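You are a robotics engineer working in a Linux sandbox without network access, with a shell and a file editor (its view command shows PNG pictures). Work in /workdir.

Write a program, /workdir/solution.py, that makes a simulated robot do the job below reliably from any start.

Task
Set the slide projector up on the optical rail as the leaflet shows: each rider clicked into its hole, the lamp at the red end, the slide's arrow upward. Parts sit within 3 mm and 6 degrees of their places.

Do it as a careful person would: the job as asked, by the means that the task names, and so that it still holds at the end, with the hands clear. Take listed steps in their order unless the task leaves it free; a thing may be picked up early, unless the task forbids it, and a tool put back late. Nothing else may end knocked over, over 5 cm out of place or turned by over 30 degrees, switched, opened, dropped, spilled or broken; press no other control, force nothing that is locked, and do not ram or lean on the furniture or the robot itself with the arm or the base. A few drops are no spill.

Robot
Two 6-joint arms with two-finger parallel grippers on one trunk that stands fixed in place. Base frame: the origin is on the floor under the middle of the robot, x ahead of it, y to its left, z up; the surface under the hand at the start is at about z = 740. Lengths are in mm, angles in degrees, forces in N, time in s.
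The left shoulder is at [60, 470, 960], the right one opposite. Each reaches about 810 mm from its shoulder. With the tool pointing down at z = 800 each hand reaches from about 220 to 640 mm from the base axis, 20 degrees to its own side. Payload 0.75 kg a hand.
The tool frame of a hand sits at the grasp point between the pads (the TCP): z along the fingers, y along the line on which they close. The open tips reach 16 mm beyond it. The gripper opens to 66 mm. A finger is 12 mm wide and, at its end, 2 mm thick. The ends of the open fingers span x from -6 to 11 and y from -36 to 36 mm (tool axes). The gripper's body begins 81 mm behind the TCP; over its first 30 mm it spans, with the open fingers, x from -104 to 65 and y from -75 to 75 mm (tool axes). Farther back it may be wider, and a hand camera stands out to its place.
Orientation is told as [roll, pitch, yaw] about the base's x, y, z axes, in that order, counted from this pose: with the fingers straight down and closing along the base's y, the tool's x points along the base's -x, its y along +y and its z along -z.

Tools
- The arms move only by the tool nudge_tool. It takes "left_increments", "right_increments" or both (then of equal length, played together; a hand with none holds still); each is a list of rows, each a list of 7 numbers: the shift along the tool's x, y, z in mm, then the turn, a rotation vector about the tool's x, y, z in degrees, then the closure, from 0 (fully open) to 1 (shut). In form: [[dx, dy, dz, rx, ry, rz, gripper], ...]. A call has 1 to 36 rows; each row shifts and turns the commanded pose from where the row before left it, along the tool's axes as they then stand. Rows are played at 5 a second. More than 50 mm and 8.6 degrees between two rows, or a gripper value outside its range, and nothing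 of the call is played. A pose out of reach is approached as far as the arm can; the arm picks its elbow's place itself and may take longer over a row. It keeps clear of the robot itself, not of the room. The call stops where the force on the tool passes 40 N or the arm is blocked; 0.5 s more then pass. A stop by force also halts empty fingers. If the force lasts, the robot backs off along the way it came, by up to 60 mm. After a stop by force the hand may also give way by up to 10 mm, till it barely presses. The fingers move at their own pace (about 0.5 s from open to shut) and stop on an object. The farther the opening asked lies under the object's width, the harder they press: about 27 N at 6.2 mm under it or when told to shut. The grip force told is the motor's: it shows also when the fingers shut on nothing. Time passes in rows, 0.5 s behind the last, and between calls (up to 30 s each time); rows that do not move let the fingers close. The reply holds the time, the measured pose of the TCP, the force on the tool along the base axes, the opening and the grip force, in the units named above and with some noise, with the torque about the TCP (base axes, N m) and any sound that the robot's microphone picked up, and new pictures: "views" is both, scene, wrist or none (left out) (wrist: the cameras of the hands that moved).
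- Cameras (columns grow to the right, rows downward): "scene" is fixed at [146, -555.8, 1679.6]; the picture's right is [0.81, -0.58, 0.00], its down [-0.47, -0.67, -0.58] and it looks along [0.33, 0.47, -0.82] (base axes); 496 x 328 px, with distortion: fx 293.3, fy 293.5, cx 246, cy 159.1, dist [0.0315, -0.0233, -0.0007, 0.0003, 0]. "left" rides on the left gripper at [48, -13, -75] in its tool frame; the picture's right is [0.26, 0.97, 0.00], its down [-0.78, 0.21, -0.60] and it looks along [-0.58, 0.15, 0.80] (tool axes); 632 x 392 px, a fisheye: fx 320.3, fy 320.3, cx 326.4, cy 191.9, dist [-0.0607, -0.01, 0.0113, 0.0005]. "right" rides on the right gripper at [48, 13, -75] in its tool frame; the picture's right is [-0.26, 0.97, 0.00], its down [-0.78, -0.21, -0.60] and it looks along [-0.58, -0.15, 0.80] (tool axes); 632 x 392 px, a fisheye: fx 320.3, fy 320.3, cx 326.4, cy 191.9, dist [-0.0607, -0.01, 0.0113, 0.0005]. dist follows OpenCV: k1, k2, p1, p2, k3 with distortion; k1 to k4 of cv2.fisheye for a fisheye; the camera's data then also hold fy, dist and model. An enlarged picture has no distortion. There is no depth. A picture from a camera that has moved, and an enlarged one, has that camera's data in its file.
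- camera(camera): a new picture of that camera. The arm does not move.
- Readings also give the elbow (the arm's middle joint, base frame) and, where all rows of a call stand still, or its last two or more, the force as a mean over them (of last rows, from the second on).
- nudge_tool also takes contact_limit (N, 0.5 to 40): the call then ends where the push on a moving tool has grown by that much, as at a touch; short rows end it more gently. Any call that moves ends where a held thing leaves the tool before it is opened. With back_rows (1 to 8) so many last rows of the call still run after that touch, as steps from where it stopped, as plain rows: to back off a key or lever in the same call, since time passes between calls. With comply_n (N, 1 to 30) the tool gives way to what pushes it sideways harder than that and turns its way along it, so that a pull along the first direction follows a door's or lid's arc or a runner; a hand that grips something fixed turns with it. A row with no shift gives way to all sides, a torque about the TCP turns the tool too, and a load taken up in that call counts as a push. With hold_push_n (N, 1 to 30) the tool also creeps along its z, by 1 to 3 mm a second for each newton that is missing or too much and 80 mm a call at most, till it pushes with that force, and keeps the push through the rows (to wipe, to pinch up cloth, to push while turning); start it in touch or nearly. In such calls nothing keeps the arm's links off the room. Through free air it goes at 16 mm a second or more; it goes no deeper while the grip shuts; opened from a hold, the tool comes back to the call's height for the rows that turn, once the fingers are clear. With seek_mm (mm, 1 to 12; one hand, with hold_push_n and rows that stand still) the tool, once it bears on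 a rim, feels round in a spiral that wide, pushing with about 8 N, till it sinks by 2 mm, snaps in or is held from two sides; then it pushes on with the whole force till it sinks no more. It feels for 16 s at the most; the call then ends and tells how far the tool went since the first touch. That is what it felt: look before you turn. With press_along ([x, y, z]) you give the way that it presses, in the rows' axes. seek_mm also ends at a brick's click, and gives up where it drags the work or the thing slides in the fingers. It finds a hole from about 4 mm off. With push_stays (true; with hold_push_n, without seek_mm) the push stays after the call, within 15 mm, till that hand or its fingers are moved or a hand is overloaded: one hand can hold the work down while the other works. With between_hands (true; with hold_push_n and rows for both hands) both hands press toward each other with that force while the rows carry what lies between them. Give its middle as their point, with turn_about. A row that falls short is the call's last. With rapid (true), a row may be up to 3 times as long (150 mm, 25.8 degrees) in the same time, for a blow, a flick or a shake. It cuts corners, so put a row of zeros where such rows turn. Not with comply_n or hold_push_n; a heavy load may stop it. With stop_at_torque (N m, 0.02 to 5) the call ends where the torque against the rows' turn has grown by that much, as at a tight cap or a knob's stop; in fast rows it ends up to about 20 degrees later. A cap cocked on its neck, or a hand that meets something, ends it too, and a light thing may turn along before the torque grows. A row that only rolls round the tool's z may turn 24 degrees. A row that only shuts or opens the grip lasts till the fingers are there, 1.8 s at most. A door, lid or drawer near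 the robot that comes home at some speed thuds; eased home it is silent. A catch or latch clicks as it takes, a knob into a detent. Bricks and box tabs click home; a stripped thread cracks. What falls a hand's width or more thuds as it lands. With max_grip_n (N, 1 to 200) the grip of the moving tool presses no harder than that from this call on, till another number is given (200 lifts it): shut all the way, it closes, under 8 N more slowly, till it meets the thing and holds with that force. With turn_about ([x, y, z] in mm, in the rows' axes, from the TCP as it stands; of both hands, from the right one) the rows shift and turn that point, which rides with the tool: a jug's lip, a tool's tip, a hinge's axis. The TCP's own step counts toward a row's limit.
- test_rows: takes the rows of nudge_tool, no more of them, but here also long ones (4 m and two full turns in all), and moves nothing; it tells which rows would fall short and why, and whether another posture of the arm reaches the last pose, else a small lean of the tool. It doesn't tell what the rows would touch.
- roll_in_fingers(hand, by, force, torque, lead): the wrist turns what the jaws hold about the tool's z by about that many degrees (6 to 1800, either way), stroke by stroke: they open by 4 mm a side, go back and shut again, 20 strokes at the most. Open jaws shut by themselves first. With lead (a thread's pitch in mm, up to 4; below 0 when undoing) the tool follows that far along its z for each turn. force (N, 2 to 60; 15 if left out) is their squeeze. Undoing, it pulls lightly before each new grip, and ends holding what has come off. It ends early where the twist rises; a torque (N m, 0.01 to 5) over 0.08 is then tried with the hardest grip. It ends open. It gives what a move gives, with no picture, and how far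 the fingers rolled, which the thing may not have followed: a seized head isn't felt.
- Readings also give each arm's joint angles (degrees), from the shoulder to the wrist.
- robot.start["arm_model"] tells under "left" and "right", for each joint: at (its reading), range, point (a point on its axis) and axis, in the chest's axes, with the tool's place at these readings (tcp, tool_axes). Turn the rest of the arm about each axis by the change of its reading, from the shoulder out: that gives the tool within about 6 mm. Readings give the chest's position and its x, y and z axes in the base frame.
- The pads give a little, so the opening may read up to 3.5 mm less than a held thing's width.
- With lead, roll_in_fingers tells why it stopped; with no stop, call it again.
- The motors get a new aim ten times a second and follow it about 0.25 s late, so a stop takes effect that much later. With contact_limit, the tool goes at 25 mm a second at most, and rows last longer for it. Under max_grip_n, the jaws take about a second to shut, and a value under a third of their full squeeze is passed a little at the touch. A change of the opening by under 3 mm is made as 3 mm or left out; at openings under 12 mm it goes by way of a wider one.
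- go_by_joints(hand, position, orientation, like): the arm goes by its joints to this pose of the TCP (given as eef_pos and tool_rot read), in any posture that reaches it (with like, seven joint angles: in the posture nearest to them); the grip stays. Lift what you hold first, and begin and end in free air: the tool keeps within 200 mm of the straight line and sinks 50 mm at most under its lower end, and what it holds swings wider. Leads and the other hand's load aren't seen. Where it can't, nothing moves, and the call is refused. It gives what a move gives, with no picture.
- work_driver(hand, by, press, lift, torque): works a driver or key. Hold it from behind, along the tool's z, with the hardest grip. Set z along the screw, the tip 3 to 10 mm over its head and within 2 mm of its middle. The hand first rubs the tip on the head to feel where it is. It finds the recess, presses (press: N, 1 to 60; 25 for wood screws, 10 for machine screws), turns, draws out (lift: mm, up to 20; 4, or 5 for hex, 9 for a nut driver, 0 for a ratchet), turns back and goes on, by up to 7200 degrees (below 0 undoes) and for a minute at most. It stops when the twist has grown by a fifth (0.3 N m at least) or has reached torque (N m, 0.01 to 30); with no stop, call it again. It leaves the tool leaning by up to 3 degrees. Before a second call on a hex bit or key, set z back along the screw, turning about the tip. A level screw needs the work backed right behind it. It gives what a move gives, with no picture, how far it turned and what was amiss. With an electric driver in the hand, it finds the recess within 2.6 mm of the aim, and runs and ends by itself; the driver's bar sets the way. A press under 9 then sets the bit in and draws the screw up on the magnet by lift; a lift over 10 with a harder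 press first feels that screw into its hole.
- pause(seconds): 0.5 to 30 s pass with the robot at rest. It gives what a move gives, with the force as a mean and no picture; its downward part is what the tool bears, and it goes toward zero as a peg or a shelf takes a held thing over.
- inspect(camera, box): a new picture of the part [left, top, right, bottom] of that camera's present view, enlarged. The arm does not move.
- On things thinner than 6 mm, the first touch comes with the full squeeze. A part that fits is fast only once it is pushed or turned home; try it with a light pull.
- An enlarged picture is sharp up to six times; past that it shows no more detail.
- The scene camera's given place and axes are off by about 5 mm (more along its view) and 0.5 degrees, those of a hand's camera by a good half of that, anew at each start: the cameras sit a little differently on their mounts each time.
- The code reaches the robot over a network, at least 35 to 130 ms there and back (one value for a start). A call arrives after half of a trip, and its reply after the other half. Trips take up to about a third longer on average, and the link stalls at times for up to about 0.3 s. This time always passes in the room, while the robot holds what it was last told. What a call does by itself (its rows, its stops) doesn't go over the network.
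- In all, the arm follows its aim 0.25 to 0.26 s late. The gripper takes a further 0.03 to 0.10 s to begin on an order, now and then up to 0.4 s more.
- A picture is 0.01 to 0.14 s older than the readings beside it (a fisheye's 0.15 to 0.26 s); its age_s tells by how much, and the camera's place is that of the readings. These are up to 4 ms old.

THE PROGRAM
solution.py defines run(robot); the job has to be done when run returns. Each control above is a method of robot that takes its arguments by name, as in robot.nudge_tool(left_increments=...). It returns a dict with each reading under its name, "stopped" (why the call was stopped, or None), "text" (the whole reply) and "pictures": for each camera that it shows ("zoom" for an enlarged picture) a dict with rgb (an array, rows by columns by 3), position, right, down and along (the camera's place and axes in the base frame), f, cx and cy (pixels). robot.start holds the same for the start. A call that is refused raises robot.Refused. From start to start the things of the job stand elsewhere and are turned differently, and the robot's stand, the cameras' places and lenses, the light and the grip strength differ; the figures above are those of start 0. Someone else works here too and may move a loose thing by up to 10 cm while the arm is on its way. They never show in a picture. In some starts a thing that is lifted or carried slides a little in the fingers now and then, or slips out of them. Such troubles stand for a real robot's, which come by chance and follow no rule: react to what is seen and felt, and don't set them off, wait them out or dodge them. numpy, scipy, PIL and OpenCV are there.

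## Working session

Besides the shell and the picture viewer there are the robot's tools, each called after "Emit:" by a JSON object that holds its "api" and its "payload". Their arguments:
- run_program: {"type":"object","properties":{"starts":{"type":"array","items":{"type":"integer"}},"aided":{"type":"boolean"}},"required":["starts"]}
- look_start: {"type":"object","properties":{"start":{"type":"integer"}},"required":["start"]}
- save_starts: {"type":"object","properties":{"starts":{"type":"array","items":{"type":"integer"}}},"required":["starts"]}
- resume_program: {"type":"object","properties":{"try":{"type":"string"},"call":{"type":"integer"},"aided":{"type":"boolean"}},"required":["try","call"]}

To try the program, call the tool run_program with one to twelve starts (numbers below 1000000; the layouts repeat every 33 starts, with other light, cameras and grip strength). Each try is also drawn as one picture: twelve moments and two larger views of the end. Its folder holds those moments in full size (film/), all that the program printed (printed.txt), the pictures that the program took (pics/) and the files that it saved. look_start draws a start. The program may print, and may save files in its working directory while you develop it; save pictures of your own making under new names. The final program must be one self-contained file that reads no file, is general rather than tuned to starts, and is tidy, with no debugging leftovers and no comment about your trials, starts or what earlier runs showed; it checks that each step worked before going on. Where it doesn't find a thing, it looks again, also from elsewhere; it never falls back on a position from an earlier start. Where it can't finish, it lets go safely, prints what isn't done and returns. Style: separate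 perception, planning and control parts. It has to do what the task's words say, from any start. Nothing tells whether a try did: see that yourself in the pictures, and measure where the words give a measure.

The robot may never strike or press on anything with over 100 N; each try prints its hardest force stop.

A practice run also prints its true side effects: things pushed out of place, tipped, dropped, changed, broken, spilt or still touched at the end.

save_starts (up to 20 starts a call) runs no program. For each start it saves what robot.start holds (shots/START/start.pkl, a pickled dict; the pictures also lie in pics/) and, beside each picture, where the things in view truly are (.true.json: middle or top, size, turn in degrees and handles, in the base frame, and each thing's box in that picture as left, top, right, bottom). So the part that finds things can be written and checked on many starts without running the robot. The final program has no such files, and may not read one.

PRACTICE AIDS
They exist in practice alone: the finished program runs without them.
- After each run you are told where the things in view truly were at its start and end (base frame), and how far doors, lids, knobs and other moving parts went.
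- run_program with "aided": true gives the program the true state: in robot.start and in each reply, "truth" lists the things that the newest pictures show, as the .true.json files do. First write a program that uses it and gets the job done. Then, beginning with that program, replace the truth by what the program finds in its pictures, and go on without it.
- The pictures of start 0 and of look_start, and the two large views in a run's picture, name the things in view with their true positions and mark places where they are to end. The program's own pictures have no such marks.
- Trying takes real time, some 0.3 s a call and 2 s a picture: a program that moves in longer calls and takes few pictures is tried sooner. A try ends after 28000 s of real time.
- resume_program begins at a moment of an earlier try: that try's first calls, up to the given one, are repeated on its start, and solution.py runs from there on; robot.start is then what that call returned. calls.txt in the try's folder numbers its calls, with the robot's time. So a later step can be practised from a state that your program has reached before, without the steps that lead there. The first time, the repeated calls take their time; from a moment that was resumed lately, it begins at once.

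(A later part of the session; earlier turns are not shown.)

```bash
cd /workdir; cat src/40_scene.py src/50_plan.py
```

```text
# =============================================================================
# The scene: what is known about the parts, and where the leaflet wants them
# =============================================================================

MOST_TILT = 2.0


class Part:
    """One part: lost, loose, held, or in a seat. There it is turned by its twist and short of the bottom by its gap."""

    def __init__(self, kind):
        self.kind = kind
        self.frame, self.lost, self.sought = None, True, False
        self.seat, self.twist, self.gap = None, None, 0.0
        self.clicked, self.leans, self.presses = False, False, 0
        self.setbacks = Counter()

    @property
    def is_home(self):
        if self.kind is RIDER:
            return self.clicked or (self.gap < 2 and self.presses > 2)
        return self.gap < max(2, self.kind.entry / 11) and not self.leans

    def encloses(self, kind, frame):
        """Whether a part that seems to be at this pose is really just a piece of this one."""
        centres = apply(inverse(self.frame) @ frame, kind.shape.corners.mean(1))
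        return (length(self.middle - apply(frame, kind.shape.middle)) < 12
                or kind is HOLDER and (self.kind.shape.distance(centres) < 2.5).mean() > 0.6)

    @property
    def middle(self):
        return apply(self.frame, self.kind.shape.middle)

    @property
    def corners(self):
        return apply(self.frame, self.kind.shape.corners).reshape(-1, 3)

    @property
    def stands(self):
        return fixtures(self.kind, self.frame)


class Seat:
    """The place of one part on the rail; base is the seat of the part that carries it.

    The part is brought in along the slope, which keeps the filter away from the lamp's body.
    """

    def __init__(self, kind, station, offset, base=None):
        self.kind, self.base = kind, base
        self.frame = offset if base is None else base.frame @ offset
        self.slope = EZ + 0.3 * EX * (kind is FILTER)
        self.name = f"{kind.name} at station {station + 1}"

    def accepts(self, kind, twist):
        return (kind is self.kind and (kind is not SLIDE or twist[2, 2] > 0.5)
                and any(np.allclose(twist, twin, atol=1e-6) for twin in kind.twins))


def leaflet():
    """All seats, in the order of the leaflet's steps; stations count from the red end."""
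    riders = [Seat(RIDER, i, shift(x, 0, 22)) for i, x in enumerate(HOLES)]
    stems = [Seat(kind, i, shift(z=18), riders[i]) for i, kind in enumerate((LAMP, HOLDER, HOLDER, HOLDER, SCREEN))]
    mounts = [Seat(kind, i, shift(21 if stems[i].kind is LAMP else 0, 0, 42), stems[i])
              for i, kind in enumerate((FILTER, CONDENSER, SLIDE, OBJECTIVE))]
    return riders + stems + mounts


class Scene:
    def __init__(self):
        self.seats = leaflet()
        self.parts = [Part(seat.kind) for seat in self.seats]
        self.rail = Part(RAIL)
        self.empty_stands = []
        self.ground = None

    def occupant(self, seat):
        return next((part for part in self.parts if part.seat is seat), None)

    def is_filled(self, seat):
        part = self.occupant(seat)
        return part is not None and seat.accepts(part.kind, part.twist)

    def is_done(self, seat):
        return self.is_filled(seat) and self.occupant(seat).is_home

    def is_ready(self, seat):
        return seat.base is None or self.is_done(seat.base)

    def loose(self):
        return [part for part in self.parts if not part.lost and part.seat is None]

    def mounted(self, without=None):
        return [self.rail, *(part for part in self.parts if part.seat and part is not without)]

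    def place_rail(self, frame):
        self.rail.frame = pose(turn(EZ * heading(frame[:3, 0])), (*frame[:2, 3], self.ground.table))
        self.rail.lost = False
        for part in self.parts:
            if part.seat:
                self.settle(part)

    def settle(self, part):
        part.frame = shift(z=0 if part.is_home else part.gap) @ self.rail.frame @ part.seat.frame @ part.twist

    def solids(self, without=None, with_lost=False):
        """Shapes and poses of everything that is known to stand on the table, but for one part."""
        parts = [part for part in [self.rail, *self.parts]
                 if part is not without and part.frame is not None and (with_lost or not part.lost)]
        return [solid for part in parts for solid in [(part.kind.shape, part.frame), *part.stands]] + self.empty_stands

    def neighbours(self, place, without=None):
        return [(shape, frame) for shape, frame in self.solids(without)
                if length(apply(frame, shape.middle) - place) < shape.radius + 90]

    def host(self, seat):
        return self.rail if seat.base is None else self.occupant(seat.base)

    def assembly(self, origin, parts):
        """These mounted parts as one shape, counted from a pose on the rail."""
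        return Shape.joined([(part.kind.shape, inverse(self.rail.frame @ origin) @ part.frame) for part in parts])

    def openings(self, part):
        """The free seats that the part fits into, with each twist that fits."""
        quarters = [spin(z=angle) for angle in (0, 90, 180, 270)]
        twists = {RIDER.entry: HALF_TURNS, HOLDER.entry: quarters, SLIDE.entry: SLIDE.twins}[part.kind.entry]
        return [(seat, twist) for seat in self.seats for twist in twists
                if seat.kind.entry == part.kind.entry and self.is_ready(seat) and self.occupant(seat) in (None, part)]

    def seats_near(self, part, frame):
        """The poses in free seats into which a part at this pose may have fallen."""
        homes = [self.rail.frame @ seat.frame @ twist for seat, twist in self.openings(part)]
        return [home for home in homes if angle_apart(home, frame) < 30
                and length((apply(home, part.kind.shape.middle) - apply(frame, part.kind.shape.middle))[:2]) < 25]

    def floors(self, place):
        """The heights on which a part at this place may rest."""
        floor = GROUND.at(self.ground.heights, place)
        if (abs(apply(inverse(self.rail.frame), place)[:2]) < (185, 40)).all():
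            return [floor, floor + 28, floor + 56]
        return [floor]

    def discover(self, kind, frame):
        """Notes that a lost part is at this pose, and forgets parts that turn out to be pieces of it."""
        found = min((part for part in self.parts if part.lost and part.kind is kind),
                    key=lambda part: 1e3 if part.frame is None else length(part.middle - frame[:3, 3]))
        self.put(found, frame)
        for part in self.loose():
            if part is not found and found.encloses(part.kind, part.frame):
                self.lose(part)
                part.frame = None

    def put(self, part, frame):
        """Notes where a part was seen, and whether that is in a seat."""
        part.frame, part.lost, part.seat, part.leans = frame, False, None, False
        for seat, twist in self.openings(part):
            home = self.rail.frame @ seat.frame @ twist
            miss = part.middle - apply(home, part.kind.shape.middle)
            if length(miss[:2]) < 5 and -7 < miss[2] < part.kind.entry - 5 and angle_apart(home, frame) < 8:
                part.seat, part.twist, part.gap = seat, twist, miss[2]
                self.settle(part)

    def lose(self, part):
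        """Notes that a part, with all that it carried, is not where it was."""
        for other in self.parts:
            if part.seat and other.seat and other.seat.base is part.seat:
                self.lose(other)
        part.lost, part.seat, part.sought, part.clicked = True, None, False, False
# =============================================================================
# Planning: grasps, routes, stops on the way, and the rail's place
# =============================================================================

FINE = Grid(2.0)
STAND_OFF = 45.0
HOVER = 15.0
HARDEST = 45.0


class Obstacles:
    """Height maps of the scene, grown by several margins."""

    MARGINS = ((2, 0.3), (6, 2), (12, 5), (18, 12), (26, 20))
    TRUNK = np.select([length(abs(FINE.places) - (60, 470)) < 105, FINE.places[..., 0] < 178], [935, 832]).astype("f4")

    def __init__(self, scene, without=None):
        ground = scene.ground
        heights = np.maximum(GROUND.at(ground.heights, FINE.places), self.TRUNK)
        boxes = [box for shape, frame in scene.solids(without, with_lost=True) for box in apply(frame, shape.corners)]
        for box in sorted(boxes, key=lambda box: box[:, 2].max()):
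            FINE.paint(heights, box, box[:, 2].max())
        self.layers = np.dstack([cv2.dilate(heights, FINE.disc(radius)) + rise for radius, rise in self.MARGINS])
        self.unknown = ground.table + np.minimum(1.5 * depth_in(ground.strange), 260)
        self.table = ground.table

    def cost(self, frames, opening):
        """For each tool pose: 0 in the clear, more near things, infinite where the gripper would touch them."""
        skin = gripper_skin(opening)
        tiers = 2 * (skin[:, 2:] < -15) + np.arange(3)
        costs = []
        for batch in np.array_split(frames, len(frames) // 2000 + 1):
            points = skin @ batch[:, :3, :3].swapaxes(1, 2) + batch[:, None, :3, 3]
            tops = np.take_along_axis(FINE.at(self.layers, points), tiers[None], 2)
            depths = (tops - points[..., 2:]).max(1)
            doubt = np.maximum((GROUND.at(self.unknown, points) - points[..., 2]).max(1), 0) / 20
            costs.append(np.where(depths[:, 0] > 0, np.inf, np.clip(depths[:, 1:] / 4, 0, 1) @ [1.2, 0.4] + doubt))
        return np.concatenate(costs)

    def lift(self, points):
        """How far these points must rise to pass safely over everything."""
        tops = np.maximum(FINE.at(self.layers, points)[:, -1], GROUND.at(self.unknown, points))
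        return max((np.maximum(tops + 12, self.table + 62) - points[:, 2]).max(), 0)


def nearest_arm(arms, place):
    return min(arms, key=lambda arm: length(place[:2] - arm.links.shoulder[:2]))


def route(arm, obstacles, end, skin):
    """Tool poses that lead to the end pose, with these points of the tool above all obstacles."""
    links = arm.links
    first, last = links.solve(arm.pose), links.solve(end)
    frames = links.forward(np.linspace(first, last, 2 + int((abs(last - first) / [3, 4, 5, 7, 7, 7]).max())))
    heights = np.array([frame[2, 3] + obstacles.lift(apply(frame, skin)) for frame in frames])
    frames[:, 2, 3] = np.minimum(np.maximum.accumulate(heights), np.maximum.accumulate(heights[::-1])[::-1])
    return [*links.pulled_in(frames), end]


def viewpoint(arm, obstacles, target, bearing, tilt, distance):
    """A tool pose from which the camera sees the target, about from this side and at this slant."""
    mount, outward = arm.eye.mount[:3, 3], heading(target - arm.links.shoulder)
    frames, costs = [], []
    for way, slant, aside in itertools.product(range(-90, 91, 15), range(-10, 41, 10), (15, 25, 35, 45)):
        rotation = turn(EZ * (outward + way)) @ turn(-EY * slant) @ DOWN
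        ray = turn(unit(np.cross(mount, EZ)) * aside) @ EZ
        frames.append(pose(rotation, target - rotation @ (mount + distance * ray)))
        costs.append(((way - bearing) / 25) ** 2 + ((slant - tilt) / 12) ** 2 + ((aside - 22) / 18) ** 2
                     + max(slant + aside - 60, 0) + max(target[2] + 150 - frames[-1][2, 3], 0))
    frames = np.array(frames)
    costs += np.minimum(arm.links.strain(frames) + (3 * obstacles.cost(frames, FULL_OPENING) if obstacles else 0), 1e3)
    return arm.links.pulled_in(frames[costs.argmin()])


def tool_pose(across, along, point, contact):
    """The pose of a tool that closes across and points along these directions, with its contact at the point."""
    return pose(np.column_stack([np.cross(across, along), across, along]), point) @ shift(*-np.array(contact))


@cache
def grasps(shape, pinch):
    """The tool poses (part's frame) at which only the pads touch the part."""
    tips = finger_skin([0], opening_for(pinch.width) - 4, 4, 1.5)
    openings = (pinch.width + 1, opening_for(pinch.width))
    skin = np.vstack([finger_skin(range(0, 64, 4), opening, 7, 1.5) for opening in openings]
                     + [tips - EZ * back for back in range(-1, 60, 4)])
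    frames = [tool_pose(across, turn(pinch.axis * angle) @ np.roll(pinch.axis, 1), pinch.point, PAD)
              for across in (pinch.axis, -pinch.axis) for angle in np.arange(0, 360, 7.5)]
    return [frame for frame in frames if shape.distance(apply(frame, skin)).min() > 0]


class Hold:
    """A way to hold or press a part: the arm, the pinch, and the poses of the tool and the leading foot on the part."""

    def __init__(self, part, arm, pinch, grasp):
        self.part, self.arm, self.pinch, self.grasp, self.width = part, arm, pinch, grasp, pinch.width
        self.foot = spin()

    @property
    def cost(self):
        return self.pinch.cost + self.part.setbacks[self.arm, self.pinch]


class Stop:
    """A pose at which a part can be let go, on the table or twisted so in a seat, and the price of halting there."""

    def __init__(self, frame, price, seat=None, twist=None):
        self.frame, self.price, self.seat, self.twist = frame, price, seat, twist


def holds_of(part, arms):
    return [Hold(part, arm, pinch, grasp) for arm in arms for pinch in part.kind.pinches
            for grasp in grasps(part.kind.shape, pinch)]


def hold_costs(holds, frames, obstacles):
    """For each pose of the part and each hold, how hard it is to take or leave the part there."""
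    columns = []
    for (arm, pinch), group in itertools.groupby(holds, key=lambda hold: (hold.arm, hold.pinch)):
        group = list(group)
        tools = np.array(frames)[:, None] @ np.array([hold.grasp for hold in group])
        slant = angle_between(tools[..., :3, 2], -EZ)
        costs = np.where(slant < 95, (slant / 50) ** 4 + (tools[..., 2, 0] + 0.25) ** 2, np.inf)
        opening, shut = opening_for(pinch.width), pinch.width - 2
        for term in (lambda frames: arm.links.strain(frames) / 2,
                     lambda frames: arm.links.strain(shift(z=group[0].part.kind.entry + 15) @ frames) / 2,
                     lambda frames: np.maximum(obstacles.cost(frames, opening), obstacles.cost(frames, shut)),
                     lambda frames: obstacles.cost(frames @ shift(z=-0.6 * STAND_OFF), opening) / 3):
            live = costs < 15
            costs[live] += term(tools[live])
            costs[~live] = np.inf
        columns.append(costs)
    return np.hstack(columns)


def stop_costs(holds, stops, obstacles, rise=0):
    """The hold costs for letting go this far above these stops. The hand's camera has to see a seat under the part."""
    costs = rise / 2 + hold_costs(holds, [shift(z=rise) @ stop.frame for stop in stops], obstacles)
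    backs = np.linalg.inv([hold.grasp @ hold.arm.eye.mount for hold in holds])
    for row, stop in zip(costs, stops):
        if stop.seat:
            mouth = (inverse(stop.twist) @ shift(z=-HOVER - 10))[:, 3]
            margin = holds[0].arm.eye.lens.project(backs[:, :3] @ mouth)[:, 1]
            row += np.where(margin < 5, np.inf, np.maximum(40 - margin, 0) / 20)
    return costs


def seat_stops(scene, part):
    """The poses in free seats at which the part keeps clear of its neighbours."""
    stops = [Stop(scene.rail.frame @ seat.frame @ twist, 4, seat, twist) for seat, twist in scene.openings(part)]
    fellows = [other for other in scene.mounted(part) if other.kind.entry == part.kind.entry]
    return [stop for stop in stops if all(
        other.kind.shape.distance(apply(inverse(other.frame) @ stop.frame, part.kind.shape.skin[0])).min() > 4
        for other in fellows)]


def table_stops(scene, part, arms, keep_clear=None):
    """Poses at which the part can lie on free, level spots within easy reach."""
    ground, shape = scene.ground, part.kind.shape
    free = ground.top & (ground.strange == 0) & (ground.plain | (ground.boards == 0))
    free &= clear_of(box for other, frame in scene.solids(part) for box in apply(frame, other.corners)) > 0
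    if keep_clear is not None:
        free &= ~keep_clear
    room = np.minimum(depth_in(free), 10 + depth_in(ground.boards) + depth_in(ground.boards == 0))
    cramp = np.maximum(shape.radius + 30 - room, 0) + np.where(room < 0.8 * shape.radius + 8, np.inf, 0)
    cramp += np.maximum(110 - depth_in(ground.top), 0)
    stretches = [abs(length(GROUND.places - arm.links.shoulder[:2]) - 470) / 5 for arm in arms]
    stops = []
    for stretch in 2 * [np.maximum(*stretches), *stretches]:
        cell = np.unravel_index((cramp + stretch).argmin(), GROUND.size)
        if np.isfinite(cramp[cell]):
            for side, yaw in itertools.product(part.kind.sides, range(0, 360, 30)):
                frame = lay(shape, turn(EZ * yaw) @ face_down(side), GROUND.places[cell], ground.heights[cell])
                stops.append(Stop(frame, 7 if part.kind.fixture and side[2] else 2.5))
            cramp[length(GROUND.places - GROUND.places[cell]) < 70] = np.inf
    return stops


class Leg:
    """One carry of a part, and the cost of the whole way that it begins."""

    def __init__(self, cost, hold, stop):
        self.cost, self.hold, self.stop = cost, hold, stop


def plan_carry(scene, part, arms, goals, held=None):
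    """The first leg of the cheapest way to one of the goals, by stops at which the grasp is changed."""
    if not goals:
        return Leg(np.inf, held, None)
    obstacles, holds = Obstacles(scene, part), holds_of(part, arms)
    hold_prices = np.array([hold.cost for hold in holds])
    first_holds = [held] if held else holds
    taking = np.zeros(1) if held else hold_prices + hold_costs(holds, [part.frame], obstacles)[0]
    stops, costs = goals, stop_costs(holds, goals, obstacles)
    to_go = np.array([angle_apart(part.frame, goal.frame) / 180 for goal in goals])
    to_go *= 1.5 if part.kind.fixture else 0.2

    def best_leg():
        leaving = np.min([stop_costs([held], stops, obstacles, rise) for rise in (0, 3, 6)], 0) if held else costs
        totals = taking + leaving + to_go[:, None]
        row, column = np.unravel_index(totals.argmin(), totals.shape)
        return Leg(totals[row, column], first_holds[column], stops[row])

    leg = best_leg()
    if leg.cost > taking.min() + (costs + hold_prices + to_go[:, None]).min() + 2.5:
        halts = table_stops(scene, part, arms) + ([] if part.kind is RIDER else seat_stops(scene, part))
        stops, costs = goals + halts, np.vstack([costs, stop_costs(holds, halts, obstacles)])
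        to_go = np.r_[to_go, np.full(len(halts), np.inf)]
        prices = np.array([stop.price for stop in stops])
        for _ in range(4):
            to_go = np.minimum(to_go, prices + (costs + hold_prices + (costs + to_go[:, None]).min(0)).min(1))
        leg = best_leg()
    return leg


def find_blocker(scene, part, arms, goals):
    """A loose part that has to go before this one can be taken to its goals, if there is one."""
    cleared = copy.copy(scene)
    others = (other for other in scene.loose() if other is not part)
    for other in sorted(others, key=lambda other: length(other.middle - part.middle))[:3]:
        cleared.parts = [kept for kept in cleared.parts if kept is not other]
        if plan_carry(cleared, part, arms, goals).cost <= HARDEST:
            return other
    return None


def plan_press(scene, part, arms):
    """The easiest way to set the fingertips on the crown of a part that is in its seat."""
    crown, holds = part.kind.crown, []
    for arm, across, slant in itertools.product(arms, (crown.axis, -crown.axis), (-22, -11, 0, 11, 22)):
        stance = tool_pose(across, turn(across * slant) @ -EZ, crown.point, FINGERTIP + np.sign(slant) * 4.8 * EX)
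        holds.append(Hold(part, arm, crown, inverse(part.twist) @ stance))
    costs = hold_costs(holds, [part.frame], Obstacles(scene, part))[0]
    strains = [hold.arm.links.strain(part.frame @ hold.grasp) for hold in holds]
    return holds[np.argmin(np.minimum(costs, 20) + np.minimum(strains, 50))]


def next_probe(misses):
    """Where to aim next in a seat's mouth, given the spots at which the part did not go in (nan: says nothing)."""
    spots = np.stack(np.meshgrid(*2 * [np.linspace(-4, 4, 33)]), -1)
    odds = np.exp(-0.5 * (length(spots) / 1.3) ** 2)
    for miss in misses:
        odds *= 1 - 0.85 / (1 + (np.nanmax(abs(spots - miss), axis=-1) / 1.2) ** 6)
    return spots.reshape(-1, 2)[cv2.GaussianBlur(odds, (0, 0), 3.5).argmax()]
```

```bash
cd /workdir; cat src/00_head.py src/05_kin.py src/10_shape.py src/12_kit.py src/15_gripper.py
```

```text
"""Builds the slide projector on the optical rail with two soft arms."""
import copy
import itertools
from collections import Counter
from functools import cache, cached_property

import cv2
import numpy as np
from scipy.optimize import least_squares
from scipy.spatial.transform import Rotation

# =============================================================================
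# Geometry (mm and degrees; a pose is a 4 x 4 matrix)
# =============================================================================

EX, EY, EZ = np.eye(3)
DOWN = np.diag([-1.0, 1.0, -1.0])


def turn(vector):
    """Rotation matrix of a rotation vector."""
    return cv2.Rodrigues(np.radians(np.asarray(vector, float)))[0]


def turn_of(matrix):
    """Rotation vector of a rotation matrix or a pose."""
    return Rotation.from_matrix(matrix[:3, :3]).as_rotvec(degrees=True)


def pose(rotation=None, position=(0, 0, 0)):
    result = np.eye(4)
    if rotation is not None:
        result[:3, :3] = rotation
    result[:3, 3] = position
    return result


def shift(x=0.0, y=0.0, z=0.0):
    return pose(None, (x, y, z))


def spin(x=0.0, y=0.0, z=0.0):
    return pose(turn((x, y, z)))


def inverse(frame):
    return pose(frame[:3, :3].T, -frame[:3, :3].T @ frame[:3, 3])


def apply(frame, points):
    return np.asarray(points, float) @ frame[:3, :3].T + frame[:3, 3]


def step_pose(step):
    """Pose of a step: three shifts, then a rotation vector."""
    return pose(turn(step[3:]), step[:3])


def step_between(start, end):
    """The step, in the axes of start, that leads to end."""
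    relative = inverse(start) @ end
    return np.r_[relative[:3, 3], turn_of(relative)]


def angle_apart(start, end):
    return length(turn_of(inverse(start) @ end))


def spread_at(frame, deviations):
    """Covariance of a step in the axes of frame, given the deviations of a step of the body that carries it."""
    carry = np.kron(np.eye(2), frame[:3, :3].T)
    carry[:3, 3:] = frame[:3, :3].T @ np.radians(np.cross(np.eye(3), frame[:3, 3])).T
    return carry @ np.diag(np.square(deviations)) @ carry.T


def blend(start, end, share):
    return start @ step_pose(share * step_between(start, end))


def length(vectors):
    return np.linalg.norm(vectors, axis=-1)


def unit(vectors):
    vectors = np.asarray(vectors, float)
    return vectors / np.maximum(length(vectors), 1e-9)[..., None]


def dot(a, b):
    return (a * b).sum(-1)


def angle_between(a, b):
    return np.degrees(np.arccos(np.clip(dot(unit(a), unit(b)), -1, 1)))


def heading(vector):
    return np.degrees(np.arctan2(vector[1], vector[0]))


def wrap(angle):
    return (angle + 180) % 360 - 180


def swing(a, b):
    """The smallest rotation that takes direction a to direction b."""
    return turn(unit(np.cross(a, b)) * angle_between(a, b))
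class Kinematics:
    """One arm's links. All methods take single poses or stacks of them."""

    LIMITS = np.array([[-170, -100, 15, -165, 14, -168], [170, 68, 174, 165, 120, 168]], float)
    COMFORT = np.array([[-170, -100, 55, -90, 32, -150], [170, 68, 135, 90, 120, 150]], float)
    TOLERANCE = np.array([1, 1, 22, 60, 14, 15], float)

    def __init__(self, model, chest):
        points = np.array(model["point"]) + chest
        self.shoulder = points[1]
        self.sense = np.sign(model["axis"][0][2])
        self.upper = length(points[3] - points[1])
        self.fore = length(points[5] - points[3])
        self.hand = length(np.add(model["tcp"], chest) - points[5])
        outward = turn(EZ * self.sense * model["at"][0])[:, 0]
        upper = points[3] - points[1]
        self.crank = heading((upper[2], upper @ outward)) - model["at"][1]

    @staticmethod
    def _turns(axes, *angles):
        angles = np.stack(angles, -1)
        matrices = Rotation.from_euler(axes, angles.reshape(-1, len(axes)), degrees=True).as_matrix()
        return matrices.reshape(*angles.shape[:-1], 3, 3)

    def forward(self, joints):
        q = np.moveaxis(np.asarray(joints, float), -1, 0)
        upper = self._turns("ZY", self.sense * q[0], q[1] + self.crank)
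        fore = self._turns("ZY", self.sense * q[0], q[1] + q[2])
        frame = np.tile(np.eye(4), (*q.shape[1:], 1, 1))
        frame[..., :3, :3] = fore @ self._turns("ZYZ", self.sense * q[3], q[4], self.sense * q[5])
        frame[..., :3, 3] = (self.shoulder + self.upper * upper[..., 2] + self.fore * fore[..., 2]
                             + self.hand * frame[..., :3, 2])
        return frame

    def jacobian(self, joints, point=(0, 0, 0)):
        """How a point of the tool shifts and turns (base axes) for a degree of each joint."""
        here, *probes = self.forward(joints + 0.01 * np.vstack([np.zeros(6), np.eye(6)]))
        return 100 * np.array([[*(apply(probe, point) - apply(here, point)), *turn_of(probe @ inverse(here))]
                               for probe in probes]).T

    def wrist(self, frame):
        """The wrist's place, counted from the shoulder."""
        return frame[..., :3, 3] - self.hand * frame[..., :3, 2] - self.shoulder

    def pulled_in(self, frame):
        """The pose, drawn level toward the shoulder as far as it lies out of reach."""
        wrist, frame = self.wrist(frame), frame.copy()
        most = np.sqrt(np.maximum((self.upper + self.fore - 4) ** 2 - wrist[..., 2] ** 2, 0))
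        frame[..., :2, 3] -= unit(wrist[..., :2]) * np.maximum(length(wrist[..., :2]) - most, 0)[..., None]
        return frame

    def solve(self, frame):
        """Joint angles with the elbow up and the wrist bent down; stretched out if the pose is too far."""
        wrist = self.wrist(frame)
        a, b, c = self.upper, self.fore, length(wrist)
        swivel = np.degrees(np.arctan2(wrist[..., 1], wrist[..., 0]))
        rise, bend = np.degrees(np.arccos(np.clip(
            [(a * a + c * c - b * b) / (2 * a * c), (c * c - a * a - b * b) / (2 * a * b)], -1, 1)))
        lean = angle_between(wrist, EZ) - rise
        rest = np.swapaxes(self._turns("ZY", swivel, lean + bend), -1, -2) @ frame[..., :3, :3]
        twist, nod, roll = np.degrees([np.arctan2(rest[..., 1, 2], rest[..., 0, 2]),
                                       np.arccos(np.clip(rest[..., 2, 2], -1, 1)),
                                       np.arctan2(rest[..., 2, 1], -rest[..., 2, 0])])
        return np.stack([self.sense * swivel, lean - self.crank, bend + self.crank,
                         self.sense * twist, nod, self.sense * roll], -1)

    def strain(self, frame):
        """0 for a comfortable pose, growing near the arm's limits, infinite beyond them."""
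        q = self.solve(frame)
        cost = np.square((q - np.clip(q, *self.COMFORT)) / self.TOLERANCE).sum(-1)
        return np.where(((q >= self.LIMITS[0]) & (q <= self.LIMITS[1])).all(-1), cost, np.inf)
# =============================================================================
# Shapes: the kit's parts as boxes, with sample points on their edges
# =============================================================================

class Shape:
    """A rigid body made of boxes (x0, x1, y0, y1, z0, z1, bevel, colour).

    Edge samples are rows of: point, tangent, the normals of the two faces that
    meet there, the bevel and the length of edge that the sample stands for.
    """

    def __init__(self, boxes, marks=(), spacing=4.0):
        self.low = np.array([box[0:6:2] for box in boxes], float).reshape(-1, 3)
        self.high = np.array([box[1:6:2] for box in boxes], float).reshape(-1, 3)
        self.colours = [box[7] for box in boxes]
        rows = [row for index, box in enumerate(boxes) for row in self._box_edges(index, box[6], spacing)]
        self.edges = np.array(rows + [row for mark in marks for row in mark], float)

    @classmethod
    def joined(cls, pieces):
        """One shape out of several (shape, pose) that stand square to each other."""
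        whole = cls([])
        corners = np.vstack([apply(frame, shape.corners) for shape, frame in pieces])
        whole.low, whole.high = corners.min(1), corners.max(1)
        whole.edges = np.vstack([np.hstack([apply(frame, shape.edges[:, :3]),
                                            shape.edges[:, 3:12] @ np.kron(np.eye(3), frame[:3, :3].T),
                                            shape.edges[:, 12:]]) for shape, frame in pieces])
        return whole

    def _colour_at(self, point):
        inside = np.flatnonzero(((point > self.low) & (point < self.high)).all(1))
        return self.colours[inside[0]] if len(inside) else None

    def _box_edges(self, index, bevel, spacing):
        middle, half = (self.low[index] + self.high[index]) / 2, (self.high[index] - self.low[index]) / 2
        for axis, sign1, sign2 in itertools.product(range(3), (-1, 1), (-1, 1)):
            along, normal1, normal2 = np.roll(np.eye(3), -axis, 0) * [[1], [sign1], [sign2]]
            span = 2 * (half[axis] - bevel) - 1.5
            if span < 1:
                continue
            count = max(1, round(span / spacing))
            for offset in (np.arange(count) + 0.5) * span / count - span / 2:
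                point = middle + half * (normal1 + normal2) + offset * along
                beside = [self._colour_at(point + 0.1 * way)
                          for way in (normal1 - normal2, normal2 - normal1, normal1 + normal2)]
                if not any(beside):
                    yield [*point, *along, *normal1, *normal2, bevel, span / count]
                elif self.colours[index] not in beside and not (beside[0] and beside[1]):
                    free = normal2 if beside[0] else normal1
                    yield [*point, *along, *free, *free, 0, span / count]

    @cached_property
    def corners(self):
        picks = np.array(list(itertools.product((0, 1), repeat=3)))
        return self.low[:, None] + picks * (self.high - self.low)[:, None]

    @cached_property
    def middle(self):
        return (self.low.min(0) + self.high.max(0)) / 2

    @cached_property
    def radius(self):
        return length(self.corners - self.middle).max()

    @cached_property
    def skin(self):
        """Points just outside the faces, and the colour under each."""
        points, colours = [], []
        for low, high, colour in zip(self.low, self.high, self.colours):
            lines = [np.linspace(a, b, 2 * max(1, round((b - a) / 8)) + 1)[1::2] for a, b in zip(low, high)]
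            for axis in range(3):
                face = list(itertools.product(*lines[:axis], (low[axis] - 0.1, high[axis] + 0.1), *lines[axis + 1:]))
                points += face
                colours += [colour] * len(face)
        outside = self.distance(np.array(points)) > 0
        return np.array(points)[outside], np.array(colours)[outside]

    def hides(self, eye, points):
        """Which points lie behind a box, seen from the eye (all in the shape's frame)."""
        rays = (points - eye)[:, None] + 1e-9
        near, far = (self.low - eye) / rays, (self.high - eye) / rays
        enter, leave = np.minimum(near, far).max(2), np.maximum(near, far).min(2)
        return ((enter < leave) & (enter < 1) & (leave > 0)).any(1)

    def distance(self, points):
        """Distance of points from the shape; negative inside."""
        beyond = np.maximum(self.low - points[:, None], points[:, None] - self.high)
        return (length(np.maximum(beyond, 0)) + np.minimum(beyond.max(2), 0)).min(1)

    def outline(self, eye):
        """Points, tangents and lengths of the edge samples that show from the eye."""
        point, along, normal1, normal2 = (self.edges[:, i:i + 3] for i in (0, 3, 6, 9))
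        bevel = self.edges[:, 12:13]
        sight = unit(eye - point)
        facing = np.sort([dot(sight, normal1), dot(sight, normal2)], axis=0)
        shows = (facing[1] > 0.03) & ((facing[0] < 0.03) | (facing[0] > 0.1))
        shows[shows] = ~self.hides(eye, (point + 0.15 * (normal1 + normal2) + 0.5 * sight)[shows])
        rim = unit(np.cross(along, sight))
        rim *= np.sign(dot(rim, normal1 + normal2))[:, None]
        outward = np.where(facing[0, :, None] < 0.03, rim, unit(normal1 + normal2))
        point = point + bevel * (outward - normal1 - normal2)
        return point[shows], along[shows], self.edges[shows, 13]


def ring(centre, normal, radius, count=12):
    """Edge samples on a circle that is drawn on a face."""
    normal = np.asarray(normal, float)
    spokes = [turn(normal * 360 * i / count) @ np.roll(normal, 1) for i in range(count)]
    return [[*(centre + radius * spoke), *np.cross(normal, spoke), *normal, *normal, 0, 3 * radius / count]
            for spoke in spokes]


def line(start, end, normal, count):
    """Edge samples on a straight line that is drawn on a face."""
    run = np.subtract(end, start)
    return [[*(start + run * (i + 0.5) / count), *unit(run), *normal, *normal, 0, 0.8 * length(run) / count]
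            for i in range(count)]
def block(x, y, z0, z1, bevel, colour, at=0.0):
    """A box that is centred on the z axis, or lies off it along x."""
    return (at - x, at + x, -y, y, z0, z1, bevel, colour)


def collar(x, y, hole_x, hole_y, z0, z1, bevel, colour):
    """Four boxes around a hole."""
    return [(*span, z0, z1, bevel, colour) for span in (
        (-x, x, hole_y, y), (-x, x, -y, -hole_y), (hole_x, x, -hole_y, hole_y), (-x, -hole_x, -hole_y, hole_y))]


def slot_frame(at):
    """The bar and the two grooved posts that take a mount."""
    boxes = [block(7, 30, 34, 42, 0.5, "black", at)]
    for side in (-1, 1):
        boxes.append((at - 7, at + 7, *sorted((25.3 * side, 30 * side)), 42, 76, 0.5, "black"))
        boxes += [(at + x0, at + x1, *sorted((21 * side, 25.3 * side)), 42, 75, 0, "black")
                  for x0, x1 in ((-7, -3.35), (3.35, 7))]
    return boxes


def mount_shape(colour):
    return Shape([block(3, 24.75, 2, 48, 0.5, colour), block(3, 23, 0.25, 49.75, 0.5, colour)],
                 [ring((3 * side, 0, 25), EX * side, 18.5, 20) for side in (-1, 1)])


HOLES = (-134.5, -69.5, -17.5, 45.5, 143.5)
PEG = [block(5, 5, 2.2, 34, 0, "steel"), block(3.8, 3.8, 0, 2.2, 0, "steel")]
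RAIL_SHAPE = Shape(
    [(-164.5, -160, -15, 15, 12, 34, 0, "red"), (-160, 164.5, -15, 15, 12, 34, 0, "steel")]
    + [block(16, 60, 0, 12, 2.2, "black", at) for at in (-119.5, 120.5)],
    [ring((x, 0, 34), EZ, 2.8, 8) for x in HOLES], spacing=7)
RIDER_SHAPE = Shape(
    collar(16, 22, 5.2, 5.2, 18, 38, 0.5, "grey") + [block(16, 22, 12, 18, 0.5, "grey")]
    + [(-16, 16, y0, y1, 2, 12, 0, "grey") for y0, y1 in ((-22, -15.3), (15.3, 22))],
    [line((16 * side, -20, 18), (16 * side, 20, 18), EX * side, 7) for side in (-1, 1)]
    + [line((-14, 22 * side, z), (14, 22 * side, z), EY * side, 5) for side in (-1, 1) for z in (12, 18)])
HOLDER_SHAPE = Shape(slot_frame(0) + PEG)
LAMP_SHAPE = Shape(slot_frame(21) + PEG + [block(20, 25, 34, 92, 3, "green", -6)], [ring((14.2, 0, 67), EX, 16, 20)])
SCREEN_SHAPE = Shape([block(6, 14, 34, 46, 0.7, "black"), block(2.1, 45, 40, 112, 0.7, "white")] + PEG)
SOCKET_SHAPE = Shape(collar(14, 14, 5.3, 5.3, 0, 18, 0.3, "wood"))
STAND_SHAPE = Shape([block(11, 31.4, 0, 14, 0.3, "wood")])


class Pinch:
    """A place for the fingers on a part: the axis they close along, the point between them, their gap, and a cost."""

    def __init__(self, axis, point, width, cost=0.0):
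        self.axis, self.point, self.width, self.cost = axis, point, width, cost


class Kind:
    """A sort of part.

    entry is how far it slides from its first touch to its seat, sides are the directions in which
    it can lie stably, and twins the turns that leave it the same. It is held by one of its pinches,
    and pressed down with the fingertips on its crown. On the boards it stands in its fixture.
    """

    def __init__(self, name, shape, colour, entry, sides, twins, pinches, crown=None, fixture=None):
        self.name, self.shape, self.colour, self.entry = name, shape, colour, entry
        self.sides, self.twins, self.pinches, self.crown, self.fixture = sides, twins, pinches, crown, fixture


def mount_kind(name, colour):
    pinches = [Pinch(quarter[:3, 1], apply(quarter, (x, 0, 42)), 50, abs(x) / 8)
               for quarter in QUARTERS for x in (-4, 0, 4)]
    pinches += [Pinch(EX, apply(quarter, (0, 0, 44)), 6, 1.5) for quarter in QUARTERS]
    return Kind(name, mount_shape(colour), colour, 34, [EX, -EX, -EZ], [a @ b for a in QUARTERS for b in HALF_TURNS],
                pinches, Pinch(EY, (0, 0, 50), 30), STAND_SHAPE)


HALF_TURNS = [spin(), spin(z=180)]
QUARTERS = [shift(z=25) @ spin(x=angle) @ shift(z=-25) for angle in (0, 90, 180, 270)]
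RAIL = Kind("rail", RAIL_SHAPE, "red", 0, [], [spin()],
            [Pinch(EY, (x, 0, 21), 30, (x / 40) ** 2) for x in (-80, -40, 0, 40, 80)])
RIDER = Kind("rider", RIDER_SHAPE, "grey", 12, [-EZ, EX, -EX, EY, -EY], HALF_TURNS,
             [Pinch(EY, (0, 0, 26), 44, 0.1), Pinch(EX, (0, 0, 26), 32)], Pinch(EX, (0, 0, 38), 19))
LAMP = Kind("lamp", LAMP_SHAPE, "green", 20, [-EX, EZ], [spin()],
            [Pinch(EY, (-4, 0, 62), 50), Pinch(EY, (-4, 0, 75), 50, 0.1), Pinch(EY, (3, 0, 83), 50, 0.4),
             Pinch(EY, (-14, 0, 50), 50, 0.4), Pinch(EY, (21, 0, 58), 60, 1.5), Pinch(EX, (-6, 0, 83), 40, 0.6)]
            + [Pinch(EX, (-6, y, 83), 40, 0.8) for y in (-14, 14)] + [Pinch(EX, (1, y, 40), 54, 1.2) for y in (-18, 18)]
            + [Pinch(EZ, (3, y, 63), 58, 1.8) for y in (-17, 17)], Pinch(EY, (0, 0, 92), 16))
HOLDER = Kind("holder", HOLDER_SHAPE, "black", 20, [EX, -EX], HALF_TURNS,
              [Pinch(EX, (0, 0, 39), 14), Pinch(EY, (0, 0, 55), 60, 2)]
              + [Pinch(EY, (0, y, 64), 9, 1.2) for y in (-25.5, 25.5)], Pinch(EY, (0, 0, 76), 53), SOCKET_SHAPE)
SCREEN = Kind("screen", SCREEN_SHAPE, "white", 20, [EX, -EX], HALF_TURNS,
              [Pinch(EX, (0, 0, 78), 4), Pinch(EY, (0, 0, 27), 10, 1)], Pinch(EY, (0, 0, 112), 16), SOCKET_SHAPE)
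FILTER = mount_kind("yellow filter", "yellow")
CONDENSER = mount_kind("blue lens", "blue")
SLIDE = mount_kind("slide", "orange")
OBJECTIVE = mount_kind("red lens", "red")
# The gripper. A finger's corners are (x, distance outward from its pad, z) in the tool frame.
FULL_OPENING = 66.0
PAD, FINGERTIP = np.array([[3.3, 0, 12], [3.3, 0, 16]])
FINGER_HULLS = (
    np.array([(8.1, 0, 16), (-1.5, 0, 16), (8.1, 2.4, 16), (-1.5, 2.4, 16),
              (18.9, 5, -36), (18.9, 23.6, -36), (-28.5, 7.3, -60), (-28.5, 30, -60)]),
    np.array([(x, y, z) for x, z in ((19, -36), (25, -44), (26, -53), (20, -70), (-30, -70)) for y in (6, 31)]),
)


def finger_points(points, side, opening):
    return (np.asarray(points, float) + [0, opening / 2, 0]) * [1, side, 1]


def finger_outline(opening):
    """The straight edges of both fingers that a hand camera sees against the background."""
    edges = [((6, 0, 16), (0, 0, 16), 8), ((-3, 0.35, 11.8), (-25, 6.35, -50), 15),
             ((8.5, 3.25, 14), (16.65, 19.1, -25), 11)]
    return Shape([], [line(*finger_points([start, end], side, opening), -EZ, count)
                      for start, end, count in edges for side in (-1, 1)])


def finger_skin(depths, opening, count, margin=0.0):
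    """Points on the inner and outer faces of both fingers, at these distances from their tips."""
    points = [(x, y, 16 - depth) for depth in depths for y in (0.096 * depth, min(2.4 + 0.41 * depth, 31))
              for x in np.linspace(-1.5 - 0.355 * depth - margin, 8.1 + 0.22 * depth + margin, count)]
    return np.vstack([finger_points(points, side, opening) for side in (-1, 1)])


def gripper_skin(opening):
    """Points all over the fingers, the gripper's body and the wrist."""
    body = [(x, y, -81) for x in np.linspace(-104, 65, 8) for y in np.linspace(-75, 75, 7)]
    rear = [(x, y, -125) for x in (-104, -20, 65) for y in (-75, 0, 75)]
    wrist = [(x, y, -215) for x in (-45, 45) for y in (-45, 45)]
    return np.vstack([finger_skin((0, 8, 17, 27, 40, 55, 70), opening, 3), body, rear, wrist])


def opening_for(width):
    return min(width + 16, FULL_OPENING)
```

```bash
cd /workdir; cat src/35_find.py; sed -n 95,229p src/20_picture.py
```

```text
FAINT, PLAUSIBLE, LIKELY, CERTAIN = 0.36, 0.48, 0.62, 0.74


def propose(views, kind, ground, taken, near=None):
    """Places that show a patch of the part's colour and size, the likeliest first."""
    clear = ground.top & (ground.strange == 0)
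    boxes = np.vstack([apply(frame, shape.corners) for shape, frame in taken])
    free, backdrop = clear_of(boxes) > 10, np.where(depth_in(clear) > 6, 1, 0.15)
    width = kind.shape.radius / 3.2 / GROUND.cell
    heights, scores = ground.table + np.array([15, 12 + 0.55 * kind.shape.high[:, 2].max()]), []
    for height in heights:
        points, votes, weights = GROUND.points(height), 0, 0.05
        for view in views:
            colours, seen = view.colours_at(points)
            eye = view.camera[:3, 3]
            seen &= clear_of(eye + (boxes - eye) * (eye[2] - height) / np.maximum(eye[2] - boxes[..., 2:], 40)) > 8
            rays = unit(eye - points)
            telling = GROUND.at(backdrop, points - rays * (height - ground.table) / rays[..., 2:])
            weight = seen * rays[..., 2] ** 4 * np.sqrt(telling)
            votes += weight * np.sqrt(telling) * likeness(colours, kind.colour) * (1 - likeness(colours, "table"))
            weights += weight
        evidence = votes / weights * free
        scores.append(cv2.GaussianBlur(evidence, (0, 0), width) - 1.2 * cv2.GaussianBlur(evidence, (0, 0), 3 * width))
    best = np.max(scores, axis=0) * free * (depth_in(~clear) < 50)
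    if near is not None:
        best *= 2 / (1 + (length(GROUND.places - near[:2]) / 115) ** 6)
    elif kind.fixture:
        best *= 1 + 1.5 * (depth_in(ground.boards == 0) < 20)
    while best.max() > 0.02:
        cell = np.unravel_index(best.argmax(), best.shape)
        yield np.array([*GROUND.places[cell], heights[np.argmax([score[cell] for score in scores])]])
        best[length(GROUND.places - GROUND.places[cell]) < 1.1 * kind.shape.radius] = 0


def lay(shape, rotation, place, floor):
    """The pose of a shape that is turned so, with its middle over the place, resting on the floor."""
    frame = pose(rotation, np.r_[place[:2], 0] - rotation @ shape.middle)
    return shift(z=floor - apply(frame, shape.corners)[..., 2].min()) @ frame


def face_down(side):
    """A rotation that turns this side of a part downward."""
    return turn(180 * EX) if side[2] > 0.5 else swing(side, -EZ)


def fixtures(kind, frame):
    """The wooden socket or stand that a part is in, if it stands upright on a board."""
    upright = max((frame @ twin for twin in kind.twins), key=lambda twin: twin[2, 2])
    stands = kind.fixture and upright[2, 2] > 0.98 and upright[2, 3] < Calibration.TABLE + 20
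    return [(kind.fixture, upright)] if stands else []


def colour_share(view, kind, frame, others=()):
    """How much of the part's surface in view has the colour that it should have."""
    points, names = kind.shape.skin
    points = apply(frame, points[names == kind.colour])
    colours, seen = view.colours_at(points)
    for shape, shape_frame in [(kind.shape, frame), *others]:
        back = inverse(shape_frame)
        seen &= ~shape.hides(apply(back, view.camera[:3, 3]), apply(back, points))
    return likeness(colours[seen], kind.colour).sum() / (seen.sum() + 1)


def belief(view, kind, fit, others=()):
    """How well edges and colour bear out a fit, from 0 to 1."""
    return fit.support * fit.count / (fit.count + 5) * min(1, 0.4 + 2.5 * colour_share(view, kind, fit.frame, others))


def heed_arrow(view, kind, frame):
    """A part's pose; for a slide whose face shows, turned by quarters so that its z axis follows the arrow."""
    facing = unit(apply(inverse(frame), view.camera[:3, 3]) - kind.shape.middle)[0]
    if kind is not SLIDE or abs(facing) < 0.22:
        return frame
    marks = [(np.sign(facing), y, z) for y, z in ((-4.5, 29), (4.5, 29), (0, 33), (0, 19))]
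    return min((frame @ quarter for quarter in QUARTERS),
               key=lambda turned: view.colours_at(apply(turned, marks))[0][:, 0].mean())


def recognise(view, kind, place, floor, others=()):
    """Finds a part that lies near this place in any attitude. Gives the belief in it and its pose."""
    shape, camera = kind.shape, view.camera
    back, distance = inverse(camera), length(place - camera[:3, 3])
    small = view.shrunk(1.3 * distance)
    tries = [lay(shape, turn(EZ * yaw) @ face_down(side), place, floor)
             for side in (-EZ, EZ, -EX, EY, EX, -EY)[:6 if len(kind.twins) == 1 else 4] for yaw in range(0, 360, 10)]
    nods = [np.zeros(3), 5 * EZ, -5 * EZ] + [turn(EZ * way) @ (11 * EX) for way in range(0, 360, 60)]
    for reach, keep in ((0.6 * shape.radius + 10, 16), (6, 8), (6, 6)):
        found = []
        for _, tried, slide in search_shape(small, shape, back @ tries, np.degrees(reach / distance), keep=4 * keep):
            frame, ray = camera @ tried, camera[:3, :3] @ slide @ apply(tried, shape.middle)
            middle = camera[:3, 3] + ray * (apply(frame, shape.middle)[2] - camera[2, 3]) / ray[2]
            if all(angle_apart(rival, frame @ twin) > 7 for rival, _ in found for twin in kind.twins):
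                found.append((frame, middle))
        tries = [lay(shape, turn(nod) @ frame[:3, :3], middle, floor) for frame, middle in found[:keep] for nod in nods]
    fits = []
    for frame in tries[::len(nods)]:
        frame, wobble = max((frame @ twin for twin in kind.twins), key=lambda twin: twin[2, 2]), 8
        if fixtures(kind, frame):
            frame, wobble = lay(shape, swing(frame[:3, 2], EZ) @ frame[:3, :3], apply(frame, shape.middle), floor), 2
        hiding = [(other, back @ other_frame) for other, other_frame in [*others, *fixtures(kind, frame)]]
        fit = fit_shape([view], shape, back @ frame, [8, 8, 8, wobble, wobble, 8], hiding, reach=5)
        fit.frame = camera @ fit.frame
        fits.append((belief(view, kind, fit, others), fit.frame))
    return max(fits, key=lambda entry: entry[0])


def is_possible(shape, frame, floor, others):
    """Whether a shape at this pose keeps out of the floor and of other things."""
    skin = apply(frame, shape.skin[0][::3])
    return skin[:, 2].min() > floor - 9 and all((other.distance(apply(inverse(other_frame), skin)) < -3).mean() < 0.06
                                                for other, other_frame in others)


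def turned_like(frame, model):
    """The pose or its half turn, whichever points the same way as the model."""
    return max((frame @ half for half in HALF_TURNS), key=lambda turned: turned[:3, 0] @ model[:3, 0])


def find_rail(view, shape, guesses, wobble):
    """The best fit of the rail, bare or with parts on it, near these poses.

    The camera may be turned by wobble degrees.
    """
    fits = []
    for guess in guesses:
        spread = np.diag(np.square([8, 8, 1, 0.1, 0.1, 3])) + spread_at(
            inverse(view.camera) @ guess, wobble * np.array([1.5, 1.5, 4, 1, 1, 1]))
        fits.append(view.match(shape, guess, spread))
    return max(fits, key=lambda fit: fit.support * fit.count / (fit.count + 30)
               + 0.3 * colour_share(view, RAIL, fit.frame, [(shape, fit.frame)]))


def shows_rail(view, shape, fit):
    """Whether the rail's own edges bear out a fit of the rail, bare or with parts on it."""
    if shape is RAIL_SHAPE:
        return fit.support > LIKELY and fit.count > 90
    bare = view.match(RAIL_SHAPE, fit.frame, [1, 1, 1, 0.4, 0.4, 0.4], [(shape, fit.frame)])
    return fit.support > 0.42 and bare.support > LIKELY and bare.count > 60
        ridge = ridge / (ridge + 0.008) * (strength >= np.maximum(*across[:2])) * self.usable
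        maps = []
        for index in range(self.DIRECTIONS):
            aligned = ridge * np.clip(2 * np.cos(angle - np.float32(np.pi * index / self.DIRECTIONS)) ** 24, 0, 1)
            thick = cv2.dilate(aligned, np.ones((3, 3), np.uint8))
            maps.append(cv2.GaussianBlur(thick, (0, 0), 1.3)[::2, ::2])
        return np.array(maps)

    def crossings(self, pixels, normals, spans, reach):
        """Offsets and weights of the edges that cross each sample's normal."""
        offsets = np.arange(-reach - 5, reach + 6, dtype=float)
        tangents = normals[:, ::-1] * [-1, 1] * np.clip(spans, 2, 24)[:, None]
        grid = (pixels[:, None, None] + offsets[:, None] * normals[:, None, None]
                + np.linspace(-0.45, 0.45, 7)[:, None, None] * tangents[:, None, None]).astype(np.float32)
        profile = cv2.remap(self.tones, grid.reshape(len(pixels), -1, 2), None, cv2.INTER_LINEAR,
                            borderMode=cv2.BORDER_REPLICATE).reshape(*grid.shape[:3], 3).mean(1)
        slope = (profile[:, 5:-3] - profile[:, 3:-5]) / 2 - (profile[:, 8:] - profile[:, :-8]) / 16
        strength = length(slope) * (dot(slope, profile[:, 5:-3] - profile[:, 3:-5]) > 0)
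        strength = np.minimum(strength, length(profile[:, 5:-3] - profile[:, 3:-5]) / 2)
        before, here, after = strength[:, :-2], strength[:, 1:-1], strength[:, 2:]
        places = offsets[5:-5] + 0.5 * (after - before) / np.maximum(2 * here - before - after, 1e-6)
        peaks = np.maximum(here - 1.5 * np.median(here), 0) * ((here > before) & (here >= after))
        peaks *= self.sees(grid[:, 3, 5:-5])
        best = np.argsort(-peaks, axis=1)[:, :4]
        peaks = np.take_along_axis(peaks, best, 1)
        weights = peaks / (peaks + 0.006) * np.sqrt(peaks / (peaks[:, :1] + 1e-9))
        return np.clip(np.take_along_axis(places, best, 1), -99, 99), weights


class Fit:
    """A shape's fitted pose, the share of its edges that were found there, and how sure the pose is."""

    def __init__(self, frame, support=0.0, count=0, information=None):
        self.frame, self.support, self.count = frame, support, count
        self.information = np.zeros((6, 6)) if information is None else information


def visible_edges(picture, shape, frame, others=()):
    """Points (shape's frame), pixels, normals and pixel lengths of the edge samples in view."""
    points, tangents, spans = shape.outline(inverse(frame)[:3, 3])
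    seen = apply(frame, points)
    pixels = picture.project(seen)
    run = picture.project(seen + 0.1 * tangents @ frame[:3, :3].T) - pixels
    keep = picture.sees(pixels) & (length(run) * length(seen) > 0.02 * picture.focal)
    for other, other_frame in others:
        back = inverse(other_frame)
        keep[keep] = ~other.hides(back[:3, 3], apply(back, 0.985 * seen[keep]))
    return points[keep], pixels[keep], unit(run[keep])[:, ::-1] * [1, -1], (10 * length(run) * spans)[keep]


def search_shape(picture, shape, frames, reach, others=(), keep=3):
    """Slides each pose over the picture by up to reach degrees.

    Gives the best matches: score, pose tried, and the slide as a rotation about the camera.
    """
    span = int(np.radians(reach) * picture.focal / 2) + 1
    maps = np.pad(picture.edge_maps, ((0, 0), (span, span), (span, span)))
    windows = np.lib.stride_tricks.sliding_window_view(maps, (2 * span + 1,) * 2, (1, 2))
    found = []
    for frame in frames:
        points, pixels, normals, _ = visible_edges(picture, shape, frame, others)
        if len(points) < 10:
            continue
        spots = np.rint(pixels / 2).astype(int)
        directions = np.rint(np.arctan2(normals[:, 1], normals[:, 0]) / np.pi * picture.DIRECTIONS).astype(int)
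        scores = windows[directions % picture.DIRECTIONS, spots[:, 1], spots[:, 0]].sum(0) / (len(points) + 10)
        for _ in range(min(keep, 1 + 4 // len(frames))):
            row, column = np.unravel_index(scores.argmax(), scores.shape)
            found.append((float(scores[row, column]), frame, pixels.mean(0), 2.0 * (np.array([column, row]) - span)))
            scores[max(row - 2, 0):row + 3, max(column - 2, 0):column + 3] = 0
    found.sort(key=lambda entry: -entry[0])
    return [(score, frame, swing(*picture.rays([middle, middle + slide])))
            for score, frame, middle, slide in found[:keep]]


def fit_shape(pictures, shape, frame, spread, others=(), reach=3.0, expected=None):
    """Pulls a pose onto the pictures' edges, which lie up to reach mm away.

    spread tells how far the pose may lie from the expected one: six deviations
    or a covariance, for a step in the shape's axes.
    """
    expected = frame if expected is None else expected
    spread = np.asarray(spread, float)
    prior = np.linalg.inv(spread) if spread.ndim == 2 else np.diag(spread ** -2.0)
    result = Fit(frame)
    for width in (reach, reach / 2, reach / 4, 0.5, 0.0):
        tracks = []
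        for picture in pictures:
            points, pixels, normals, spans = visible_edges(picture, shape, frame, others)
            if len(points) >= 4:
                scale = picture.focal / length(apply(frame, points)).mean()
                blur = max(0.6 + picture.focal / 2500, 0.5 * width * scale)
                places, weights = picture.crossings(pixels, normals, spans, int(2.2 * blur) + 3)
                tracks.append((picture, points, normals, dot(pixels, normals)[:, None] + places, weights, blur))
        if not tracks:
            return result
        for _ in range(3):
            information, pull, support = np.zeros((6, 6)), np.zeros(6), []
            for picture, points, normals, places, weights, blur in tracks:
                probes = apply(frame, points[:, None] + 0.01 * np.vstack([np.zeros(3), np.eye(3)]))
                along = dot(picture.project(probes), normals[:, None])
                slope = (along[:, 1:] - along[:, :1]) / 0.01
                jacobian = np.hstack([slope, np.radians(np.cross(points, slope))])
                misses = places - along[:, :1]
                match = weights * np.exp(-0.5 * (misses / blur) ** 2)
                share = match / (match.sum(1, keepdims=True) + 0.2)
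                information += (jacobian.T * share.sum(1)) @ jacobian / (2 * blur ** 2)
                pull += jacobian.T @ dot(share, misses) / (2 * blur ** 2)
                support.append(1.2 * share.sum(1))
            frame = frame @ step_pose(np.linalg.solve(information + prior,
                                                      pull + prior @ step_between(frame, expected)))
        support = np.concatenate(support)
        result = Fit(frame, support.mean(), len(support), information)
    return result


def camera_pose(data):
    axes = np.array([data["right"], data["down"], data["along"]], float).T
    return pose(turn(turn_of(axes)), data["position"])


def find_camera_mount(picture, nominal, opening):
    """Where a hand camera truly sits in the tool frame, told by its view of the fingers."""
    fingers, tool = finger_outline(opening), inverse(nominal)
    tries = [shift(*unit(tool[:3, 3]) * depth) @ tool for depth in range(-9, 10, 3)]
    fits = [fit_shape([picture], fingers, pose(tool[:3, :3], slide @ frame[:3, 3]), [5, 5, 5, 0.3, 0.3, 0.3],
                      reach=2, expected=tool) for _, frame, slide in search_shape(picture, fingers, tries, 6)]
    best = max(fits, key=lambda fit: fit.support)
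    return inverse(best.frame) if best.support > 0.7 else None


def cover_fingers(picture, mount, opening):
    for hull, side in itertools.product(FINGER_HULLS, (-1, 1)):
        picture.cover(apply(inverse(mount), np.vstack([finger_points(hull, side, opening + give)
                                                       for give in (0, 1.5)])), 0.6)
```

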